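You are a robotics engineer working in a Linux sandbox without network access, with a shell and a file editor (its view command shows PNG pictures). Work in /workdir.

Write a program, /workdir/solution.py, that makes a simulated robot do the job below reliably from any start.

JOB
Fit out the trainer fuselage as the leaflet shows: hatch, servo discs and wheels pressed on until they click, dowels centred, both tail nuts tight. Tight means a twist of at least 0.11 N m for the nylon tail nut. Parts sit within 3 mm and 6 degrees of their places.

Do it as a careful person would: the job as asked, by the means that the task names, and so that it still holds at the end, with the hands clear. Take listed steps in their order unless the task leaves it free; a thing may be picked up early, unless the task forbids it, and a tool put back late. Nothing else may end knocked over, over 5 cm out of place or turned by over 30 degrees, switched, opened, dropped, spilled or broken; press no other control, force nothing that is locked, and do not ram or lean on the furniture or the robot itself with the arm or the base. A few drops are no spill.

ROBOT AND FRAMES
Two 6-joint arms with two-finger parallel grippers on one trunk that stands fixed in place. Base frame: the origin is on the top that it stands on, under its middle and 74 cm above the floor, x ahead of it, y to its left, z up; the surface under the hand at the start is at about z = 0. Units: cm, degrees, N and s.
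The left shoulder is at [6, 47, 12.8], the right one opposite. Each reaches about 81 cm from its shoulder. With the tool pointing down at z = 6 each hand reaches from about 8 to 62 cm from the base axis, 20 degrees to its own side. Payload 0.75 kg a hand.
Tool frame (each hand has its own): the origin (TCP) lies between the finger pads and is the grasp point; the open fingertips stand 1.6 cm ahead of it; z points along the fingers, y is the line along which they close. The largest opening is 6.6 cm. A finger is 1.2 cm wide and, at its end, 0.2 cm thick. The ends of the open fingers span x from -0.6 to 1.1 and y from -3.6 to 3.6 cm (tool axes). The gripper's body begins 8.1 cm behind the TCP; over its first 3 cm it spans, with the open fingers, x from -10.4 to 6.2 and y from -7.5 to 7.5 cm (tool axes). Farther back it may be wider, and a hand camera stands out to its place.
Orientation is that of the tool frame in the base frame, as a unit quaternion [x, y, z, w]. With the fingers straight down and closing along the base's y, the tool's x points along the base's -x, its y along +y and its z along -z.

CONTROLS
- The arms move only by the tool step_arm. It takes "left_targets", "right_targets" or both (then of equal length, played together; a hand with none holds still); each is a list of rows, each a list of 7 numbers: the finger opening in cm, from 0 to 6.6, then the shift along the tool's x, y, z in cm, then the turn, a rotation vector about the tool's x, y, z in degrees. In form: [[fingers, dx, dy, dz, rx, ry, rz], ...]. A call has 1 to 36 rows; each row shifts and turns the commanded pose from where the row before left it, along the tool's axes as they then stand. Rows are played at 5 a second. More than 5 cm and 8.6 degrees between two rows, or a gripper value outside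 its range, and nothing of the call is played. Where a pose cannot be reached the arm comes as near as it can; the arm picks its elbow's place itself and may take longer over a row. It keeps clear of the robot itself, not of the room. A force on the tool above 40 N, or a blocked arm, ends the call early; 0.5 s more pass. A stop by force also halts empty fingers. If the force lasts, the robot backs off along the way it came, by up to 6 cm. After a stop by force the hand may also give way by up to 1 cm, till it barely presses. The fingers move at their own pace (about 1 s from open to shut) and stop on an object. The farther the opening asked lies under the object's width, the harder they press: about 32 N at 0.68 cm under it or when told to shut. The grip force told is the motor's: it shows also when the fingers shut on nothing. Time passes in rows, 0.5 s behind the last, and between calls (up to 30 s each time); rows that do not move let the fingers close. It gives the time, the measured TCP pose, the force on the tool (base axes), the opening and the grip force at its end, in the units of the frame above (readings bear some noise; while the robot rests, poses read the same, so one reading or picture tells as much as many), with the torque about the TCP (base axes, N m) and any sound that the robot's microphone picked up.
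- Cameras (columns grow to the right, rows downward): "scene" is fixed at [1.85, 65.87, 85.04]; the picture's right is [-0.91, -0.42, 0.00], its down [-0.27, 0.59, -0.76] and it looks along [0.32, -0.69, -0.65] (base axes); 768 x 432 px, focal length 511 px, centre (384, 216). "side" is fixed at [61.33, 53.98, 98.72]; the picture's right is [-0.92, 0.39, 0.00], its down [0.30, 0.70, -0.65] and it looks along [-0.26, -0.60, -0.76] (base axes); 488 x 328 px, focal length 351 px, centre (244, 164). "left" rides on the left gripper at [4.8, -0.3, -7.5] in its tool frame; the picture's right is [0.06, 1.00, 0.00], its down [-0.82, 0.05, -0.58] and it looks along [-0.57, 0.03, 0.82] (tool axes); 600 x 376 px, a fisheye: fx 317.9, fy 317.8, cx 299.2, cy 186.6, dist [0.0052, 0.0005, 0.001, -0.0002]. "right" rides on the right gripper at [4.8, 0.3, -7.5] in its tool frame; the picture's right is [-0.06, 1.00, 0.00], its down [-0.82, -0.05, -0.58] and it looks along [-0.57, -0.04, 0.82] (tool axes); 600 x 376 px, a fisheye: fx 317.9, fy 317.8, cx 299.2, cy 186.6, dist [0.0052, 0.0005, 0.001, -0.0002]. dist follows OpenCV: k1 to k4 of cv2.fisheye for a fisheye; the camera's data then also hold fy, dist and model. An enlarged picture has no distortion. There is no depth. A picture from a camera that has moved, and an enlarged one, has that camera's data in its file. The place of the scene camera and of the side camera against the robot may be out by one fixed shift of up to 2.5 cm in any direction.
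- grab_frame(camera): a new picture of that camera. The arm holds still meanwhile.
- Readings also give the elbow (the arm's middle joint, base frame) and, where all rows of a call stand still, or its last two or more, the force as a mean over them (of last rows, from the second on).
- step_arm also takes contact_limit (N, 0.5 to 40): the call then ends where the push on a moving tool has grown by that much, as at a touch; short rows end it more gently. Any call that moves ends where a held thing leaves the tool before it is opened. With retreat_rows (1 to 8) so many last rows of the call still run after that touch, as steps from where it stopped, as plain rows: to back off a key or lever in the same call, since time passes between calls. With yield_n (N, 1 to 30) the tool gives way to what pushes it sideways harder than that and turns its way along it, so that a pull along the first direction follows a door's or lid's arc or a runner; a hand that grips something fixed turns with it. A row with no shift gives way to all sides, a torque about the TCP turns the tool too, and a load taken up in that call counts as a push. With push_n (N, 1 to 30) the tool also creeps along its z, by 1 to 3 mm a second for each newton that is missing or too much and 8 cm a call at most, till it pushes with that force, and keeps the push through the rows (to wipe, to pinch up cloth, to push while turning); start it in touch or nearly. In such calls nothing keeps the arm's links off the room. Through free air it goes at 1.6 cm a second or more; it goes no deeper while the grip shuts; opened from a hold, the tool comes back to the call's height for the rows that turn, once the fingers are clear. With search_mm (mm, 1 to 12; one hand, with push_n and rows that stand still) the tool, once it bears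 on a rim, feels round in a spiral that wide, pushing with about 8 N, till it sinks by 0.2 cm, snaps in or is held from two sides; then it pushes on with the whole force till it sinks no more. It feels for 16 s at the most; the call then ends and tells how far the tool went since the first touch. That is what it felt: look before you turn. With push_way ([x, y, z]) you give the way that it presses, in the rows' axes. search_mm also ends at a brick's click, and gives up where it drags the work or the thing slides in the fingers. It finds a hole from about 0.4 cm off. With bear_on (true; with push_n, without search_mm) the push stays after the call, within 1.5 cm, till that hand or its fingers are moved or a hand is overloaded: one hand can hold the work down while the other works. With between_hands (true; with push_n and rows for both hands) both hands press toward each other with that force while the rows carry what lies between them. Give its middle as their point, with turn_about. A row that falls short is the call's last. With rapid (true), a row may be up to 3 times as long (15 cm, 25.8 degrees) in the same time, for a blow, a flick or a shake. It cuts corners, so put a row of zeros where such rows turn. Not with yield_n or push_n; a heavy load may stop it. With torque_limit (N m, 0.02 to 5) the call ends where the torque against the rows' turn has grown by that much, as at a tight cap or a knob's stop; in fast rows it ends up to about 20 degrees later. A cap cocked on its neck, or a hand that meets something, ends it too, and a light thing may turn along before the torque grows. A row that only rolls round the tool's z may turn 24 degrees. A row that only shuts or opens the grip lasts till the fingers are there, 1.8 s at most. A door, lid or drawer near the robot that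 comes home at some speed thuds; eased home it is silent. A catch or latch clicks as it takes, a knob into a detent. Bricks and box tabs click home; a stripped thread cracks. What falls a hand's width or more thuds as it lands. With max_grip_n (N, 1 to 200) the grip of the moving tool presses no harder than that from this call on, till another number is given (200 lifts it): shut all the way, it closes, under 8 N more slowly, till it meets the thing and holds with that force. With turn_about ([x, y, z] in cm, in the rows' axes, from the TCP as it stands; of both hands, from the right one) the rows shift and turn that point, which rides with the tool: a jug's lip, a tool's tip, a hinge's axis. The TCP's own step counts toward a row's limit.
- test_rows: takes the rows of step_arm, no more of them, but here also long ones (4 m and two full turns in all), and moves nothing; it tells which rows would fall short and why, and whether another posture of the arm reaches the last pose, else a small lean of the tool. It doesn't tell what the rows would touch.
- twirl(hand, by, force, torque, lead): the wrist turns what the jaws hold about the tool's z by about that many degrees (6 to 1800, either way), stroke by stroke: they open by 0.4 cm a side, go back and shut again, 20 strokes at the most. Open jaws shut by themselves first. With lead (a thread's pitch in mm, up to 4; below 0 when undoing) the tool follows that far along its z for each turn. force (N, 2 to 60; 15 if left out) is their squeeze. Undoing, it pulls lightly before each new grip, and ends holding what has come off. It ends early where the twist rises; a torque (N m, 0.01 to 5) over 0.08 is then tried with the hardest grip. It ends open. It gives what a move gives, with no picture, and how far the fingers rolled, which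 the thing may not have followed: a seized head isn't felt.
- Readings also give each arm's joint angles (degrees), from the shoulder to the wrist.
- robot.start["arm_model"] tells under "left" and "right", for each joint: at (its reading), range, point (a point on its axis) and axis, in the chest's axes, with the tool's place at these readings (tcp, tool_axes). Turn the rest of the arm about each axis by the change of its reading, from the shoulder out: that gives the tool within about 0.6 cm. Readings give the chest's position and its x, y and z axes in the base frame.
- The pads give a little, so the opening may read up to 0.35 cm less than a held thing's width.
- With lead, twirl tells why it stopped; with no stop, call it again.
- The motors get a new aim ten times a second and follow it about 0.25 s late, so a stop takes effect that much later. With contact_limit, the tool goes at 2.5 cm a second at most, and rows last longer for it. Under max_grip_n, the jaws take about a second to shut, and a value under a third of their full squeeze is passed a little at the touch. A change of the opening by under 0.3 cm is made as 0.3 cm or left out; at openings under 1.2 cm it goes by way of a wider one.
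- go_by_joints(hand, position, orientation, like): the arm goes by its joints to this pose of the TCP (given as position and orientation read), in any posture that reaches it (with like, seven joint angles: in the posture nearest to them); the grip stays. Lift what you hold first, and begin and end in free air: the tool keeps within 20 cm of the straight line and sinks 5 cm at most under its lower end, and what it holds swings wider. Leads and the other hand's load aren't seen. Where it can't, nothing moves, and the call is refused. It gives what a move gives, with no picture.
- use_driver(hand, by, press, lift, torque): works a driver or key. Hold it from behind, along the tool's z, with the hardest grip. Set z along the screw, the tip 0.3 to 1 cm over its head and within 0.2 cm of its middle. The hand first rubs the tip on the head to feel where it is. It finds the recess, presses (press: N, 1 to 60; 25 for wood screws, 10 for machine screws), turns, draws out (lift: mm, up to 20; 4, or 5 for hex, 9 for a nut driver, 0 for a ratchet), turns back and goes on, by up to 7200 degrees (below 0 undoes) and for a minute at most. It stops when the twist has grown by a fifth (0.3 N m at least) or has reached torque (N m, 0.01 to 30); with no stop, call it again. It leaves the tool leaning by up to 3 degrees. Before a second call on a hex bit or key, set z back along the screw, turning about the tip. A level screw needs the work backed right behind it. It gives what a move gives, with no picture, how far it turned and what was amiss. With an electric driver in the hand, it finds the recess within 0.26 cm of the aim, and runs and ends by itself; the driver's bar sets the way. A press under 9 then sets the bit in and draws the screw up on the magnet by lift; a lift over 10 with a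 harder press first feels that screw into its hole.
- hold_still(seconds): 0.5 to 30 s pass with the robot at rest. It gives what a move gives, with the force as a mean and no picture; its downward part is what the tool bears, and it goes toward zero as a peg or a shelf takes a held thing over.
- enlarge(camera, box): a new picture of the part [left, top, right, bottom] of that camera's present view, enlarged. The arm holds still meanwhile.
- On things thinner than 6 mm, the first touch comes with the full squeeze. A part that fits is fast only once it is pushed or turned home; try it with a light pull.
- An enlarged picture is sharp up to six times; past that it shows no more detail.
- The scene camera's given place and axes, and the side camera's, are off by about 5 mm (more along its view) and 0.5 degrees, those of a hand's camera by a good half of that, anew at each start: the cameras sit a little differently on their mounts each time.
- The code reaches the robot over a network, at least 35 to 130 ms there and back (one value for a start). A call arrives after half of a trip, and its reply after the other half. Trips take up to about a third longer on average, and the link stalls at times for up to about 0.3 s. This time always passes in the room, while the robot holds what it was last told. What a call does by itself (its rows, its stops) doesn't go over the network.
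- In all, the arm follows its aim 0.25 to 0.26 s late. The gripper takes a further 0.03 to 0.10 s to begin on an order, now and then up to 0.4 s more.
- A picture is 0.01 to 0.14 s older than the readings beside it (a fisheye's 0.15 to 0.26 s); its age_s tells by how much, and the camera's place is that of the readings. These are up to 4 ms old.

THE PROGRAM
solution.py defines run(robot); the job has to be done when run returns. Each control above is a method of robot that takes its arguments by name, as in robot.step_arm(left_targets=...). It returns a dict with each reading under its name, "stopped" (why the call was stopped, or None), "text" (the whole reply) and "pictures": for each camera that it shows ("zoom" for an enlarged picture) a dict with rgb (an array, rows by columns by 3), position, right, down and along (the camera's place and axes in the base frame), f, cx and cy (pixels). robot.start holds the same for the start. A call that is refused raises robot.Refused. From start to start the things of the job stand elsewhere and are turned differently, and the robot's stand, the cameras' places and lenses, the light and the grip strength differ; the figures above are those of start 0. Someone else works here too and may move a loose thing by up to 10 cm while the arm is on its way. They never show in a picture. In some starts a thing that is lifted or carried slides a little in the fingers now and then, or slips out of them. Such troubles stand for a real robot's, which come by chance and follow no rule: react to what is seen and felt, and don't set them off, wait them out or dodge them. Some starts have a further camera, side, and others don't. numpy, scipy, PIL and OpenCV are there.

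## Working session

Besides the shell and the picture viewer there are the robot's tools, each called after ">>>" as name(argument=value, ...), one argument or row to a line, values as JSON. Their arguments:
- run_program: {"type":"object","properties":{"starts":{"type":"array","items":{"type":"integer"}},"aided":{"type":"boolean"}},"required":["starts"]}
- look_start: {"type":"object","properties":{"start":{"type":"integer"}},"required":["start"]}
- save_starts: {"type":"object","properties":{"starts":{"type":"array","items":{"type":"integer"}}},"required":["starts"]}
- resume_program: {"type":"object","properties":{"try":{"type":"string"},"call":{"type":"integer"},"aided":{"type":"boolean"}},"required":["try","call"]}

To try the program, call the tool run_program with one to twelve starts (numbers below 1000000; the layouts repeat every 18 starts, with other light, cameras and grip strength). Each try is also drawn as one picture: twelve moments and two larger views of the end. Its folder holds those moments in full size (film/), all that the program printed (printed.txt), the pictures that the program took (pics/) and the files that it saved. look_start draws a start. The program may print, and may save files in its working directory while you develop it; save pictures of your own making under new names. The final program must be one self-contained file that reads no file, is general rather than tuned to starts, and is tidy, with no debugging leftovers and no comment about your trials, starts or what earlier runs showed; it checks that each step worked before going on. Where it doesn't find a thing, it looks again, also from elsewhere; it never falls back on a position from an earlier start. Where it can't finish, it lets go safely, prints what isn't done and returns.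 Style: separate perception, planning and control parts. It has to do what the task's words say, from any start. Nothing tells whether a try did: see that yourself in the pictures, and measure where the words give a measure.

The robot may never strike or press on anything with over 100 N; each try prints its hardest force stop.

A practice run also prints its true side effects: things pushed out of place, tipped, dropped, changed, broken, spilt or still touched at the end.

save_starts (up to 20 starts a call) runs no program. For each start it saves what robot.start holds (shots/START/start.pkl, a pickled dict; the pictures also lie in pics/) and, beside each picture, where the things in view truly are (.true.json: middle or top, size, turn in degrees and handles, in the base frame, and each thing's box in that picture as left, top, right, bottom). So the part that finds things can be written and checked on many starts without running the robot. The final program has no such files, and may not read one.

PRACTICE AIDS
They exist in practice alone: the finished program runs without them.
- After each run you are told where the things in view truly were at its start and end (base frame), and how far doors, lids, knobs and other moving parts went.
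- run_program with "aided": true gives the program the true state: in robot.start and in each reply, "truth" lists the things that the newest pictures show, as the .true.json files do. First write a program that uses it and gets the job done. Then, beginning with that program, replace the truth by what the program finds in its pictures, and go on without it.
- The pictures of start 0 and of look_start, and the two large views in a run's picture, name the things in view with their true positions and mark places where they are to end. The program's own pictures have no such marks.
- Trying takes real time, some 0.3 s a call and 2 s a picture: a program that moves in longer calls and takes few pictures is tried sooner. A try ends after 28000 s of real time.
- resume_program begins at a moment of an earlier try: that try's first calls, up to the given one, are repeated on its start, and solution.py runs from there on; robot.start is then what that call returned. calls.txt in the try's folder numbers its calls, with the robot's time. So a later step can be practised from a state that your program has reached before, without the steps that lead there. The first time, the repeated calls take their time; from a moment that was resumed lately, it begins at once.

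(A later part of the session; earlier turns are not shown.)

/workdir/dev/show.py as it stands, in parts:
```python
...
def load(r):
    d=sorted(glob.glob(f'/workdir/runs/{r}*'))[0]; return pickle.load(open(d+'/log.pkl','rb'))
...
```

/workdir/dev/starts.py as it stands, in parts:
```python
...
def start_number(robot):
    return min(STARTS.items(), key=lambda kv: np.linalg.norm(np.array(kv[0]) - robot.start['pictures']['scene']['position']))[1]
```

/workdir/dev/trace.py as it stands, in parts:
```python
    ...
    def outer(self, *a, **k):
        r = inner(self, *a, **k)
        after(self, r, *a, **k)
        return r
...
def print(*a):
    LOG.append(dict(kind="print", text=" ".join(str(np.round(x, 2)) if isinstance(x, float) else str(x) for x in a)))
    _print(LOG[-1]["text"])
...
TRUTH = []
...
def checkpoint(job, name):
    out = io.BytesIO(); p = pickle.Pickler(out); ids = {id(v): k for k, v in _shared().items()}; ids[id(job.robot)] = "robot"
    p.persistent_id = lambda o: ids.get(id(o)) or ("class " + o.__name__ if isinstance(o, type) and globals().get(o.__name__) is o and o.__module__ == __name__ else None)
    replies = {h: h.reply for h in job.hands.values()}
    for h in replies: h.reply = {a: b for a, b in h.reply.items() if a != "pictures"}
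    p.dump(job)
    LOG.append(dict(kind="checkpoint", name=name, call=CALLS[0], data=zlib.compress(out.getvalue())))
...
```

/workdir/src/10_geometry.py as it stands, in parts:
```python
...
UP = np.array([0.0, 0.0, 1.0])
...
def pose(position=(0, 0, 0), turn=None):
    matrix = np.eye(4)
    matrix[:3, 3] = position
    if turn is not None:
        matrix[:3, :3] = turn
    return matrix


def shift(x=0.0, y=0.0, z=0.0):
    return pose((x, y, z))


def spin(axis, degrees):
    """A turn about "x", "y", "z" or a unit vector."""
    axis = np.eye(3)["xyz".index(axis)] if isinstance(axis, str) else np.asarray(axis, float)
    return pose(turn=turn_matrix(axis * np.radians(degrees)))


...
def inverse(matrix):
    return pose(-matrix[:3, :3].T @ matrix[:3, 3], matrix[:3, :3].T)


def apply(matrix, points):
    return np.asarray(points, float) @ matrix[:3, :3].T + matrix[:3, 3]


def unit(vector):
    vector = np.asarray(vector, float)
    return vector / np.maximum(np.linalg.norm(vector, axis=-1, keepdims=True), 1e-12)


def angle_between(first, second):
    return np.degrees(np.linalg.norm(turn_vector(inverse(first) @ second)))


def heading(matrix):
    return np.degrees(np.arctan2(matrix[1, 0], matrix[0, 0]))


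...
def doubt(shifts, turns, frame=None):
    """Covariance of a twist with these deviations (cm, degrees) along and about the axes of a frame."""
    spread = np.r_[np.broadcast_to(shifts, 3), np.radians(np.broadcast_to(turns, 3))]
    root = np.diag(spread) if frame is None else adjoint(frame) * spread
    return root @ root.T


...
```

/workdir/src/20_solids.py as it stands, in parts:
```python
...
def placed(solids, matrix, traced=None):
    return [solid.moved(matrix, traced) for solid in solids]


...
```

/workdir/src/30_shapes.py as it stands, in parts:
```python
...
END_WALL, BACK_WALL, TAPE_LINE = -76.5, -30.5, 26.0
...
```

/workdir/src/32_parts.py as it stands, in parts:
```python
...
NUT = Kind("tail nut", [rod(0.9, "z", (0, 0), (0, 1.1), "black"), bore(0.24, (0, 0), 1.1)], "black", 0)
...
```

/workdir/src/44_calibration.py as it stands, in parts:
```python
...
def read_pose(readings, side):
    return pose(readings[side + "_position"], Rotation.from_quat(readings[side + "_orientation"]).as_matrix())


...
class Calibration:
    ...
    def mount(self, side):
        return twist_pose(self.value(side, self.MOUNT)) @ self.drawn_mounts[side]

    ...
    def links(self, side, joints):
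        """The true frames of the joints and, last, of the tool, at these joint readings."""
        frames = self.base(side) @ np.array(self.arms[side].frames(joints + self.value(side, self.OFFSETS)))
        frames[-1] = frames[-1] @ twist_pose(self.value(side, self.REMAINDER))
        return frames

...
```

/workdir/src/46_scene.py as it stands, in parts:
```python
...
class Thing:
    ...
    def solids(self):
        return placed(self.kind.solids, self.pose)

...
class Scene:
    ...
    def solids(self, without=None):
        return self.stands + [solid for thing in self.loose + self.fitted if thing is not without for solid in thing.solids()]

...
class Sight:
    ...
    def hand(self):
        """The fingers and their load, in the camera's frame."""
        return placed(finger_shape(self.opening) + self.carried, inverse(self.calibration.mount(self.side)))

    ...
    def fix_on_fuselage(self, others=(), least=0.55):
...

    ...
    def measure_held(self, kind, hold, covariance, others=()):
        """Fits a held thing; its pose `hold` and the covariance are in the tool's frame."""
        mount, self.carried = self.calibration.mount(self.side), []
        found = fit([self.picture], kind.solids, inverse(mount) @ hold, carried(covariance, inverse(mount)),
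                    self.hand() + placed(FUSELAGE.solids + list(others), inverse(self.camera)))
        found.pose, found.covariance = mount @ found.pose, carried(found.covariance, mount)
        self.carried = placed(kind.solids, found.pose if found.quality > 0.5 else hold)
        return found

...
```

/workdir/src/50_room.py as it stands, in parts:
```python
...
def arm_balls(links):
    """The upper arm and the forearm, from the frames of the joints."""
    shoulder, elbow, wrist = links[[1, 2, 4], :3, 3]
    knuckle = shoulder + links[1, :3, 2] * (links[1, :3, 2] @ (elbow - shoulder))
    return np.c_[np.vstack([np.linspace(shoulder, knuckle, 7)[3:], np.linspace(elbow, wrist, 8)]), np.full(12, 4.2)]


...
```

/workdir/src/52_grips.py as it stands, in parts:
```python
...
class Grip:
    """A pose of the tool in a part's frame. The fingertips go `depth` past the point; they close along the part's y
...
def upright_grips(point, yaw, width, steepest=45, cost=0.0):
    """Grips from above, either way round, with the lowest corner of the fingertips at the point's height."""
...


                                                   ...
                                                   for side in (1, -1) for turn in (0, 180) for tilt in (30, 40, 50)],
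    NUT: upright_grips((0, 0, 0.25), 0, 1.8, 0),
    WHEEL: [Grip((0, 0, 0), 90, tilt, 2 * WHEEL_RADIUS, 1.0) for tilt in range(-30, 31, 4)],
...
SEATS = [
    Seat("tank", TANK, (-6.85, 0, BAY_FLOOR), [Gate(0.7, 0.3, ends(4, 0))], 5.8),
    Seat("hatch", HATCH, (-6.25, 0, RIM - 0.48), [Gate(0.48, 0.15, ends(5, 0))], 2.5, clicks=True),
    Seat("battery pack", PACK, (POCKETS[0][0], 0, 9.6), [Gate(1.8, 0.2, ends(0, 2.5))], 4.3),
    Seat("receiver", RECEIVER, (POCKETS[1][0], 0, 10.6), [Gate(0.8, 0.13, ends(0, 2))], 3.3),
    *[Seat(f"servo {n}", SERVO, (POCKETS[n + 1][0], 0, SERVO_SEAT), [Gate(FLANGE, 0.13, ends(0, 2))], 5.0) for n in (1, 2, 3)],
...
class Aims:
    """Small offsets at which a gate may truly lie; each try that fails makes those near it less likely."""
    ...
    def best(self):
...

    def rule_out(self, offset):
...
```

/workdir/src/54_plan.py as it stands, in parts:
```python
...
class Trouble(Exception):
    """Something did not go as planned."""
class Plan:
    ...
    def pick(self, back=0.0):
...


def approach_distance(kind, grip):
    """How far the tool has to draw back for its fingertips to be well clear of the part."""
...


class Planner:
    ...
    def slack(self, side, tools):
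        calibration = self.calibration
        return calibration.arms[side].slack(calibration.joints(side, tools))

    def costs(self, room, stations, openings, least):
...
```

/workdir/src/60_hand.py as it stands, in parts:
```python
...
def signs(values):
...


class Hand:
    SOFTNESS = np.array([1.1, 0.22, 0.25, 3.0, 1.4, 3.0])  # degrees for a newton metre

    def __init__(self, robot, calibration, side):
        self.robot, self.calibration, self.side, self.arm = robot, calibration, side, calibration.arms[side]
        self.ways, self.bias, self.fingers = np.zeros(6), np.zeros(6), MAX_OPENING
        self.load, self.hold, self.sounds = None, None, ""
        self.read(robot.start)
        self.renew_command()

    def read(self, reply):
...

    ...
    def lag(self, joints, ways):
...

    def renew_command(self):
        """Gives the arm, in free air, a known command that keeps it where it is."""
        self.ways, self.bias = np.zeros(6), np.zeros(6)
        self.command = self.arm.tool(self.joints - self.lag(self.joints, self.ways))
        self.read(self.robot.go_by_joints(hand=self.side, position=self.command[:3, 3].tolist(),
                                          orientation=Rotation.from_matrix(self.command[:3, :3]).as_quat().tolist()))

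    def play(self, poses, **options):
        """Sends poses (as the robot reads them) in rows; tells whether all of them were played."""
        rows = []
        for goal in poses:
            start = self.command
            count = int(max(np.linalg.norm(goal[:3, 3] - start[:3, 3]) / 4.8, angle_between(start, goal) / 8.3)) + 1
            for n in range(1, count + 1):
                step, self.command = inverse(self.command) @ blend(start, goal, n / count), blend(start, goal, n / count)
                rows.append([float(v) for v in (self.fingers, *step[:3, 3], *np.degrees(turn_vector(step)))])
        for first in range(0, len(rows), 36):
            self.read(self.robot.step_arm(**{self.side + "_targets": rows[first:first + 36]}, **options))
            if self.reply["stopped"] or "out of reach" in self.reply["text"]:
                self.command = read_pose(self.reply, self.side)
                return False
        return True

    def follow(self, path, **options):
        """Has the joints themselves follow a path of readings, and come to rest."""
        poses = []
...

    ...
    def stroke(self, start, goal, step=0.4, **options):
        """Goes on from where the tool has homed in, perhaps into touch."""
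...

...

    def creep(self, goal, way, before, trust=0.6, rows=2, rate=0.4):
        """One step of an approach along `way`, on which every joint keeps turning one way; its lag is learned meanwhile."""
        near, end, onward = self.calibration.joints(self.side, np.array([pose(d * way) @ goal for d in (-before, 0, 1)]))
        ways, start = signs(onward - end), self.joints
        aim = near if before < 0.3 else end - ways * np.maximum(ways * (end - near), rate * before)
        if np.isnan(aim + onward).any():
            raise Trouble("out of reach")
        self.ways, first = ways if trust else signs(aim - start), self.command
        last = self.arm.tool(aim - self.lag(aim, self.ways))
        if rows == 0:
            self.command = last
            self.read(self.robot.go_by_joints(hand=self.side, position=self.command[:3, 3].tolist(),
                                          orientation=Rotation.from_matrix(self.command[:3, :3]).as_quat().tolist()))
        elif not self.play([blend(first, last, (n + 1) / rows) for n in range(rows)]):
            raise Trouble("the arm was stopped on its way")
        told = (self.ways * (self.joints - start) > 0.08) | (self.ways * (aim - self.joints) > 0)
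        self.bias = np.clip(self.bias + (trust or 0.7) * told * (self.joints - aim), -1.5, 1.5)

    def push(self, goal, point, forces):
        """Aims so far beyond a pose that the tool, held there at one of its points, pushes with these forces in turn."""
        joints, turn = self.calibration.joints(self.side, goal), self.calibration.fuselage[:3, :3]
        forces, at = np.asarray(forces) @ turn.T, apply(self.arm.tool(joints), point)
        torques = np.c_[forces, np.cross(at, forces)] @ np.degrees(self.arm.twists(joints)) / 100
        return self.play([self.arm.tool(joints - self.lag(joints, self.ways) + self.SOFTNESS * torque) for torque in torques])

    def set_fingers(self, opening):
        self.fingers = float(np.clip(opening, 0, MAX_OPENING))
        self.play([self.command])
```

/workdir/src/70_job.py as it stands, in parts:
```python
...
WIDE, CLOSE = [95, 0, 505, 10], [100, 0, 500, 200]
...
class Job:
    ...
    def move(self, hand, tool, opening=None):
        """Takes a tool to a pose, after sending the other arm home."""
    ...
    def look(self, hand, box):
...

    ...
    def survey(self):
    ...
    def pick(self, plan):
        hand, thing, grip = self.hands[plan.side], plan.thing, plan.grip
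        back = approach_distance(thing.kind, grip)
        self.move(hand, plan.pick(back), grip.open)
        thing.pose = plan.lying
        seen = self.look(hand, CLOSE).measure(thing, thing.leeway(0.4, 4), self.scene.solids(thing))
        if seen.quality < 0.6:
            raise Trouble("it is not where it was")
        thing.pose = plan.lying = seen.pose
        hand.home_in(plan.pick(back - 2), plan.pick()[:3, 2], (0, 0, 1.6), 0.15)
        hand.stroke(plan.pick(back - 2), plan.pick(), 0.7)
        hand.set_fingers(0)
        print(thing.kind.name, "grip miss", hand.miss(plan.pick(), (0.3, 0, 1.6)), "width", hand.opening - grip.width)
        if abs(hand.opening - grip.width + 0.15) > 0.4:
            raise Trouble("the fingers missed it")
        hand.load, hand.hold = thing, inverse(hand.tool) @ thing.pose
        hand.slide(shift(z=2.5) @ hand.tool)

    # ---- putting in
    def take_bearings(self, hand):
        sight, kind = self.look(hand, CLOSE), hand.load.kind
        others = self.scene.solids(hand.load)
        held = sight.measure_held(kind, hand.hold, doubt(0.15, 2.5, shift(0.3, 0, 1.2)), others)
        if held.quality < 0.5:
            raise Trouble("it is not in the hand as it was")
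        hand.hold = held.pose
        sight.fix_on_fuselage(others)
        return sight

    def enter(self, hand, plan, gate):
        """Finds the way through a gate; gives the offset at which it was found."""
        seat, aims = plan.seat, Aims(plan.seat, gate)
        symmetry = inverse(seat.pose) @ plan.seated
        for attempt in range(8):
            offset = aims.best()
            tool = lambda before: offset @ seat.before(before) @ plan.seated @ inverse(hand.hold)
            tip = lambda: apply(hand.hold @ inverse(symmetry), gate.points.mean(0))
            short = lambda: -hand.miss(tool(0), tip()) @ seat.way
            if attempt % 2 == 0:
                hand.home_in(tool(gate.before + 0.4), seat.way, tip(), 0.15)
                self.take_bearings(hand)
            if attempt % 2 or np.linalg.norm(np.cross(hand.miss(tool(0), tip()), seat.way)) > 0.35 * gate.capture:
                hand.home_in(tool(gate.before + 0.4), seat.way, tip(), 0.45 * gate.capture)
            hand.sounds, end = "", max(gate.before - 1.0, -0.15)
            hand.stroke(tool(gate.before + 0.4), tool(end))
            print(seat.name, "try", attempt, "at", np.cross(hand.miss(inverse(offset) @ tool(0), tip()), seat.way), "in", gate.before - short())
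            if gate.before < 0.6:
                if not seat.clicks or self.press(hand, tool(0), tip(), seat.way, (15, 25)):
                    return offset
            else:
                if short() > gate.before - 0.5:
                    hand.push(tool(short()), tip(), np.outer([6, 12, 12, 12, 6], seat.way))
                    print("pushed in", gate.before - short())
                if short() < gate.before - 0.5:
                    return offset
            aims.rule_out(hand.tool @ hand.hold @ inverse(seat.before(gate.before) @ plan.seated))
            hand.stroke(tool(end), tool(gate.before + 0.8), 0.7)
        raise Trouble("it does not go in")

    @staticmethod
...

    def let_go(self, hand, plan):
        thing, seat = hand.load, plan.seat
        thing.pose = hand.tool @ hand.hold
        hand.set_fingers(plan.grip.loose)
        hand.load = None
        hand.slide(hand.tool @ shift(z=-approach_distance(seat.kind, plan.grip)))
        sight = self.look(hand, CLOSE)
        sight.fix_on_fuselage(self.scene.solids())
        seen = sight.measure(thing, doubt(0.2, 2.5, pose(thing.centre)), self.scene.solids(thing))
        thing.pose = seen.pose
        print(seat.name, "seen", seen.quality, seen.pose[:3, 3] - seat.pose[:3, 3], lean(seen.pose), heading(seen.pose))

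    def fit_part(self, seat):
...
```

View /workdir/runs/020_start13/film/11_103s.png

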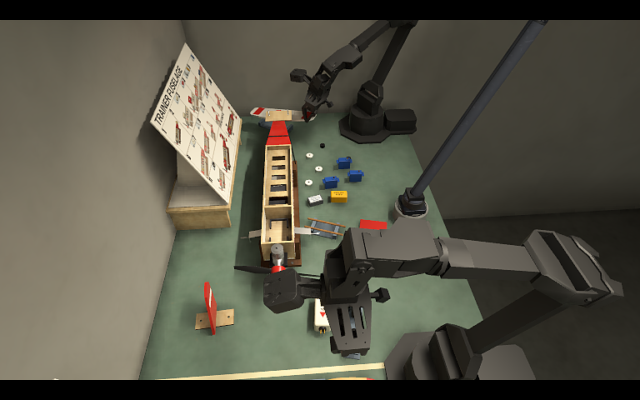

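```bash
cd /workdir && python - <<'E'
def sub(f,a,b):
    s=open(f).read(); assert a in s,(f,a); open(f,'w').write(s.replace(a,b))
sub('src/50_room.py','''    return np.c_[np.vstack([np.linspace(shoulder, knuckle, 7)[3:], np.linspace(elbow, wrist, 8)]), np.full(12, 4.2)]''',
'''    housing = [point + side * links[1, :3, 1] for point in (knuckle, elbow) for side in (2, -2)]
    return np.c_[np.vstack([np.linspace(shoulder, knuckle, 7)[3:], housing, np.linspace(elbow, wrist, 8)]), np.full(16, 4.2)]''')
sub('src/54_plan.py','''        calibration = self.calibration
        return calibration.arms[side].slack(calibration.joints(side, tools))
''','''        """Degrees left to the joints' limits; the elbow's nearness to the end wall counts as such a limit."""
        arm, joints = self.calibration.arms[side], self.calibration.joints(side, tools)
        way, raised = np.radians(joints[..., 0] - heading(self.calibration.fuselage)), np.radians(joints[..., 1])
        reach = np.minimum(*[(30 * np.sin(raised) + ahead * np.cos(raised)) * np.cos(way) for ahead in (0, 6)])
        room = apply(inverse(self.calibration.fuselage), arm.shoulder)[0] + reach - 2 * np.abs(np.sin(way)) - 4.2 - END_WALL
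        return np.fmin(arm.slack(joints), 3 + 8 * (room - 0.3))
''')
s=open('src/60_hand.py').read()
a=s.index('    def renew_command('); b=s.index('    def play(')
s=s[:a]+'''    def send(self, joints):
        """Has the joints go straight to these readings, which is the most exact way to make a short move."""
        self.command = self.arm.tool(joints - self.lag(joints, self.ways))
        self.read(self.robot.go_by_joints(hand=self.side, position=self.command[:3, 3].tolist(), like=self.reply[self.side + "_joint angles"],
                                          orientation=Rotation.from_matrix(self.command[:3, :3]).as_quat().tolist()))
        if self.reply["stopped"]:
            self.command = read_pose(self.reply, self.side)
            raise Trouble("the arm was stopped on its way")

'''+s[b:]
s=s.replace("        self.renew_command()\n","        self.send(self.joints)\n")
s=s.replace("[1.1, 0.22, 0.25, 3.0, 1.4, 3.0]","[0.68, 0.26, 0.24, 1.1, 0.45, 2.8]")
a=s.index('    def creep('); b=s.index('    def push(')
s=s[:a]+'''    def creep(self, goal, way, before, trust=0.5):
        """One step of an approach along `way` on which each joint keeps turning one way; `trust` is how much of the
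        step's error is put down to the joints' lag. With none, the joints take up their places for the approach."""
        near, end, onward = self.calibration.joints(self.side, np.array([pose(d * way) @ goal for d in (-before, 0, 1)]))
        ways, start = signs(onward - end), self.joints
        aim = near if before < 0.3 else end - ways * np.maximum(ways * (end - near), 0.4 * before)
        if np.isnan(aim + onward).any():
            raise Trouble("out of reach")
        self.ways = ways if trust or before < 0.3 else signs(aim - start)
        self.send(aim)
        if before > 0:
            told = (self.ways * (self.joints - start) > 0.08) | (self.ways * (aim - self.joints) > 0)
            self.bias = np.clip(self.bias + (trust or 0.7) * told * (self.joints - aim), -1.5, 1.5)

'''+s[b:]
open('src/60_hand.py','w').write(s)

s=open('src/70_job.py').read()
s=s.replace('''        hand.home_in(plan.pick(back - 2), plan.pick()[:3, 2], (0, 0, 1.6), 0.15)
        hand.stroke(plan.pick(back - 2), plan.pick(), 0.7)
''','''        way = plan.pick()[:3, 2]
        for before, trust in ((1.5, 0), (0.8, 1), (0.2, 0.7)):
            hand.creep(plan.pick(back - 2.2), way, before, trust)
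        if back > 4:
            hand.stroke(plan.pick(back - 2), plan.pick(1.2), 0.7)
        hand.creep(plan.pick(0.6), way, 0.05, 0.6)
        hand.creep(plan.pick(), way, 0)
''').replace('''        back = approach_distance(thing.kind, grip)
        self.move(hand, plan.pick(back), grip.open)''','''        back = approach_distance(thing.kind, grip)
        self.move(hand, plan.pick(back), grip.open)''')
a=s.index('    def take_bearings('); b=s.index('    def let_go(')
s=s[:a]+'''    def take_bearings(self, hand):
        """Measures how the load sits in the fingers, and where the hand is."""
        sight, kind, others = self.look(hand, CLOSE), hand.load.kind, self.scene.solids(hand.load)
        tip = shift(0.3, 0, 1.2)
        slid, held = (sight.measure_held(kind, hand.hold, covariance, others)
                      for covariance in (doubt([0.5, 0.1, 0.5], [2.5, 8, 2.5], tip), doubt(0.15, 2.5, tip)))
        held = slid if slid.quality > held.quality + 0.06 else held
        if held.quality < 0.5:
            raise Trouble("it is not in the hand as it was")
        hand.hold, sight.carried = held.pose, placed(kind.solids, held.pose)
        sight.fix_on_fuselage(others)

    def enter(self, hand, plan, gate):
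        """Finds the way through a gate; gives the offset at which it was found."""
        seat, aims, way = plan.seat, Aims(plan.seat, gate), plan.seat.way
        entry, tip = seat.before(gate.before) @ plan.seated, apply(inverse(plan.seated) @ seat.pose, gate.points.mean(0))
        tool = lambda: offset @ entry @ inverse(hand.hold)
        miss = lambda: hand.miss(tool(), apply(hand.hold, tip))
        for attempt in range(8):
            offset, hand.sounds = aims.best(), ""
            for _ in range(3):
                for before, trust in ((1.6, 0), (1.1, 1), (0.65, 0.7)):
                    hand.creep(tool(), way, before, trust)
                self.take_bearings(hand)
                hand.creep(tool(), way, 0.25)
                if np.linalg.norm(np.cross(miss(), way)) < 0.8 * gate.capture:
                    break
            hand.creep(tool(), way, -0.15)
            tried = hand.tool @ hand.hold @ inverse(entry)
            print(seat.name, "try", attempt, "offset", apply(offset @ entry, tip) - apply(entry, tip), "miss", miss())
            if gate.before < 0.6:
                if not seat.clicks or self.press(hand, seat.before(-gate.before) @ tool(), apply(hand.hold, tip), way, (10, 18, 26)):
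                    return offset
            else:
                hand.creep(tool(), way, -0.55)
                if miss() @ way < 0.4:
                    hand.wiggle(seat.before(-miss() @ way) @ tool(), apply(hand.hold, tip), way, 7)
                    hand.creep(tool(), way, -0.7)
                    if miss() @ way > 0.45:
                        self.take_bearings(hand)
                    print("wiggled", miss())
                if miss() @ way > 0.4:
                    return offset
            aims.rule_out(tried)
        raise Trouble("it does not go in")

    @staticmethod
    def press(hand, goal, point, way, forces):
        """Pushes harder and harder till a click is heard, and lets up again."""
        for force in forces:
            if "snap" not in hand.sounds and "click" not in hand.sounds:
                hand.wiggle(goal, point, way, force)
                print("press", force, hand.miss(goal, point), angle_between(hand.tool, goal), hand.reply[hand.side + "_force"], hand.sounds)
        hand.push(goal, point, np.outer([6, 0, 0], way))
        return "snap" in hand.sounds or "click" in hand.sounds

    def insert(self, hand, plan):
        seat, offset = plan.seat, np.eye(4)
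        tool = lambda before: offset @ seat.before(before) @ plan.seated @ inverse(hand.hold)
        short = lambda: -hand.miss(tool(0), hand.hold[:3, 3]) @ seat.way
        self.move(hand, tool(seat.clear))
        self.take_bearings(hand)
        for gate, onward in zip(seat.gates, [gate.before + 1.8 for gate in seat.gates[1:]] + [0]):
            offset = self.enter(hand, plan, gate)
            for _ in range(8):
                now = short()
                if now < onward + 0.15 or gate.before < 0.6:
                    break
                goal = max(now - 1.5, onward - 0.05)
                hand.stroke(tool(now), tool(goal))
                if short() > goal + 0.3:
                    hand.wiggle(tool(short()), hand.hold[:3, 3], seat.way, 7)
                    print("stuck", now, goal, short())
                if short() > now - 0.1:
                    break
        print(seat.name, "short", short(), hand.sounds)
        if seat.clicks and seat.depth > 1:
            self.press(hand, tool(0), hand.hold[:3, 3], seat.way, (10, 18, 26))
        self.let_go(hand, plan)

'''+s[b:]
open('src/70_job.py','w').write(s)
sub('src/60_hand.py','''    def set_fingers(''','''    def wiggle(self, goal, point, way, force):
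        """Pushes along `way` while nudging the tool round and round, so that friction does not keep it from giving way."""
        first = unit(np.cross(way, [1, 0, 0]))
        turns, sizes = np.radians(np.arange(11) * 72), np.array([0, 2, 4, 4, 4, 4, 4, 3, 1.5, 0, 0])
        nudges = sizes[:, None] * (np.outer(np.cos(turns), first) + np.outer(np.sin(turns), np.cross(way, first)))
        self.ways = np.zeros(6)
        return self.push(goal, point, np.outer(np.minimum(1, 0.4 + 0.2 * np.arange(11)), force * way) + nudges)

    def set_fingers(''')
sub('src/46_scene.py','''        mount, self.carried = self.calibration.mount(self.side), []
''','''        mount = self.calibration.mount(self.side)
''')
sub('src/46_scene.py','''        self.carried = placed(kind.solids, found.pose if found.quality > 0.5 else hold)
''','')
sub('src/52_grips.py','''    NUT: upright_grips((0, 0, 0.25), 0, 1.8, 0),''','''    NUT: [Grip((0, 0, 0.25 + 0.5 * abs(np.sin(np.radians(tilt)))), 0, tilt, 1.8) for tilt in range(-40, 41, 5)],''')
E
cat > dev/x1.py <<'E'
TIME_LIMIT = 700
def nut_truth():
    t = min([t for t in TRUTH if "nut" in t["name"]] or [None], key=lambda t: -t["centre"][2] if t else 0)
    return t and (t["centre"][2], t["yaw"])
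def experiment(robot):
    n = start_number(robot)
    job = Job(robot); job.survey()
    if n == 3:
        seat = SEATS[14]; job.fit_part(seat); hand = job.hands["right"]; checkpoint(job, "nut on")
        g = Grip((0, 0, 0.3), 0, 0, 1.8); z = job.scene.fitted[-1].pose[2, 3] - seat.pose[2, 3]
        tool = lambda a: shift(z=z) @ seat.pose @ spin("z", a) @ g.tool
        job.move(hand, shift(z=2.5) @ tool(-15), 2.8)
        for before, trust in ((1.5, 0), (0.8, 1), (0.2, 0.7), (0, 0.5)): hand.creep(tool(-15), -UP, before, trust)
        for k in range(22):
            grip = 12 if k < 14 else (12, 20, 20, 28, 28, 200, 200, 200)[k - 14]
            hand.fingers = 0.0; hand.play([hand.command], max_grip_n=grip)
            path = job.calibration.joints("right", np.array([shift(z=-0.1) @ tool(a) for a in np.linspace(-15, -165, 20)]))
            hand.follow(path); r = hand.reply; tq = np.array(r["right_moment"]) @ read_pose(r, "right")[:3, 2]; snd = hand.sounds
            hand.set_fingers(2.8); sight = job.look(hand, CLOSE); t = nut_truth()
            print(k, grip, r["right_finger_force"], "tq", tq, r["right_force"], t, snd); hand.sounds = ""
            if t: z = t[0] - 0.55 - 14.2
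            hand.follow(job.calibration.joints("right", np.array([tool(a) for a in np.linspace(-165, -15, 20)])))
        return
    for i in {2: (4, 7, 5, 8, 6, 9), 5: (10, 11, 12), 13: (12, 13)}[n]:
        job.fit_part(SEATS[i])
E
./build.sh dev/trace.py dev/starts.py dev/x1.py; OMP_NUM_THREADS=1 timeout 200 python dev/plantest.py 5 13
```

```text
1840 solution.py
5 (44, 12.5) taL15:4 haL15:0 baR22:3 reR7:2 seR0:2 seR0:2 seR15:2 seR0:0 seR7:0 seR15:0 frR20:1 reR20:1 taR15:1 fi>L15:0 fiR0:0 leR20:1 riR25:3 leL10:0 right wheel NONE 22s/9s
13 (39, 17.5) taL0:2 haL0:0 baL22:3 reR15:2 seR7:2 seR7:2 seR7:2 seR0:0 seR0:0 seR15:0 frL20:1 reR10:1 taR20:12 fi>L0:0 fiR0:0 leR25:2 riR35:2 leL10:0 riL36:1 23s/9s
```

```bash
cd /workdir && ls && wc -l src/*.py && cat build.sh && cat dev/x1.py && cat dev/trace.py
```

```text
__pycache__
body.py
build.sh
dev
devlib.py
montage.py
pics
runs
shots
solution.py
src
start0
v
  103 src/10_geometry.py
   58 src/15_arm.py
  108 src/20_solids.py
   65 src/30_shapes.py
   75 src/32_parts.py
  208 src/40_fit.py
  175 src/42_detect.py
   95 src/44_calibration.py
  129 src/46_scene.py
   68 src/50_room.py
  122 src/52_grips.py
  162 src/54_plan.py
  131 src/60_hand.py
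  219 src/70_job.py
 1718 total
#!/bin/sh
# usage: build.sh [dev files...]
cd /workdir && cat src/*.py "$@" > solution.py && python -m py_compile solution.py && wc -l solution.py
TIME_LIMIT = 700
def nut_truth():
    t = min([t for t in TRUTH if "nut" in t["name"]] or [None], key=lambda t: -t["centre"][2] if t else 0)
    return t and (t["centre"][2], t["yaw"])
def experiment(robot):
    n = start_number(robot)
    job = Job(robot); job.survey()
    if n == 3:
        seat = SEATS[14]; job.fit_part(seat); hand = job.hands["right"]; checkpoint(job, "nut on")
        g = Grip((0, 0, 0.3), 0, 0, 1.8); z = job.scene.fitted[-1].pose[2, 3] - seat.pose[2, 3]
        tool = lambda a: shift(z=z) @ seat.pose @ spin("z", a) @ g.tool
        job.move(hand, shift(z=2.5) @ tool(-15), 2.8)
        for before, trust in ((1.5, 0), (0.8, 1), (0.2, 0.7), (0, 0.5)): hand.creep(tool(-15), -UP, before, trust)
        for k in range(22):
            grip = 12 if k < 14 else (12, 20, 20, 28, 28, 200, 200, 200)[k - 14]
            hand.fingers = 0.0; hand.play([hand.command], max_grip_n=grip)
            path = job.calibration.joints("right", np.array([shift(z=-0.1) @ tool(a) for a in np.linspace(-15, -165, 20)]))
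            hand.follow(path); r = hand.reply; tq = np.array(r["right_moment"]) @ read_pose(r, "right")[:3, 2]; snd = hand.sounds
            hand.set_fingers(2.8); sight = job.look(hand, CLOSE); t = nut_truth()
            print(k, grip, r["right_finger_force"], "tq", tq, r["right_force"], t, snd); hand.sounds = ""
            if t: z = t[0] - 0.55 - 14.2
            hand.follow(job.calibration.joints("right", np.array([tool(a) for a in np.linspace(-165, -15, 20)])))
        return
    for i in {2: (4, 7, 5, 8, 6, 9), 5: (10, 11, 12), 13: (12, 13)}[n]:
        job.fit_part(SEATS[i])


# ---------------------------------------------------------------- development trace
import pickle, time, traceback
np.set_printoptions(precision=2, suppress=True, linewidth=220)
LOG = []
def _wrap(cls, name, after):
    inner = getattr(cls, name)
    def outer(self, *a, **k):
        r = inner(self, *a, **k)
        after(self, r, *a, **k)
        return r
    setattr(cls, name, outer)
def _caller(n=3):
    return "/".join(f.name for f in traceback.extract_stack()[-n - 6:-2] if f.name not in ("outer", "<lambda>", "_caller", "<module>"))
def _play(h, r, poses, **k):
    LOG.append(dict(kind="play", by=_caller(), side=h.side, n=len(poses), options=k, ok=r, joints=h.joints, aim=h.arm.solve(poses[-1]), ways=h.ways.copy(),
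                    tool=h.tool, fingers=h.fingers, reply={a: b for a, b in h.reply.items() if a != "pictures"}))
_wrap(Hand, "play", _play)
def _homed(h, r, goal, way, before, *a, **k):
    LOG.append(dict(kind="homed", miss=h.miss(pose(-before * way) @ goal, (0.3, 0, 1.6)), t=h.reply["t"]))
_wrap(Hand, "creep", _homed)
_sight_init = Sight.__init__
def _init(self, cal, side, data, opening):
    _sight_init(self, cal, side, data, opening)
    self.number = sum(l["kind"] == "sight" for l in LOG)
    LOG.append(dict(kind="sight", by=_caller(), side=side, number=self.number, data={**data, "rgb": cv2.imencode(".png", data["rgb"])[1]}, opening=opening,
                    state=cal.state.copy(), covariance=cal.covariance.copy(), camera=self.camera))
Sight.__init__ = _init
_fit = fit
def fit(pictures, solids, guess, covariance, others=(), count=450):
    r = _fit(pictures, solids, guess, covariance, others, count)
    by = _caller()
    if "candidates" not in by and "notice" not in by:
        name = next((k.name for k in [FUSELAGE, *KIT] if k.solids is solids), "fingers")
        LOG.append(dict(kind="fit", by=by, name=name, guess=guess, prior=covariance, pose=r.pose, covariance=r.covariance, quality=r.quality, count=r.count,
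                        surprise=r.surprise, sight=sum(l["kind"] == "sight" for l in LOG) - 1))
    return r
_print = print
def print(*a):
    LOG.append(dict(kind="print", text=" ".join(str(np.round(x, 2)) if isinstance(x, float) else str(x) for x in a)))
    _print(LOG[-1]["text"])
import io, base64, zlib
CALLS = [0]
class Counted:
    def __init__(self, robot): self.robot, self.start, self.Refused = robot, robot.start, robot.Refused
    def __getattr__(self, name):
        def call(**k):
            CALLS[0] += 1
            r = getattr(self.robot, name)(**k)
            if name not in ("step_arm", "enlarge", "go_by_joints"):
                LOG.append(dict(kind="call", name=name, args=k, reply={a: b for a, b in r.items() if a != "pictures"}))
            if r.get("truth"): TRUTH[:] = r["truth"]
            return r
        return call
TRUTH = []
def _shared():
    return {**{k.name: k for k in KIT}, **{"seat " + s.name: s for s in SEATS}}
def checkpoint(job, name):
    out = io.BytesIO(); p = pickle.Pickler(out); ids = {id(v): k for k, v in _shared().items()}; ids[id(job.robot)] = "robot"
    p.persistent_id = lambda o: ids.get(id(o)) or ("class " + o.__name__ if isinstance(o, type) and globals().get(o.__name__) is o and o.__module__ == __name__ else None)
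    replies = {h: h.reply for h in job.hands.values()}
    for h in replies: h.reply = {a: b for a, b in h.reply.items() if a != "pictures"}
    p.dump(job)
    LOG.append(dict(kind="checkpoint", name=name, call=CALLS[0], data=zlib.compress(out.getvalue())))
def restore(robot, data=None):
    u = pickle.Unpickler(io.BytesIO(zlib.decompress(data or base64.b64decode(CHECKPOINT)))); shared = {**_shared(), "robot": robot}
    u.persistent_load = lambda k: globals()[k[6:]] if k.startswith("class ") else shared[k]
    return u.load()
_fit_part = Job.fit_part
def _checked(job, seat):
    checkpoint(job, seat.name)
    return _fit_part(job, seat)
Job.fit_part = _checked
_run = run
def run(robot):
    began = time.time()
    import threading, ctypes
    me, done = threading.get_ident(), threading.Event()
    def watchdog():
        last, since = None, time.time()
        while not done.wait(5):
            if CALLS[0] != last: last, since = CALLS[0], time.time()
            if time.time() - began > globals().get("TIME_LIMIT", 900) or time.time() - since > 300:
                ctypes.pythonapi.PyThreadState_SetAsyncExc(ctypes.c_ulong(me), ctypes.py_object(TimeoutError))
    threading.Thread(target=watchdog, daemon=True).start()
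    CALLS[0] = globals().get("FIRST_CALL", 0)
    try:
        globals().get("experiment", _run)(Counted(robot))
    except Exception:
        print(traceback.format_exc()[-700:])
    done.set()
    pickle.dump(LOG, open("log.pkl", "wb"))
    print("real", round(time.time() - began), "cpu", round(time.process_time()))
```

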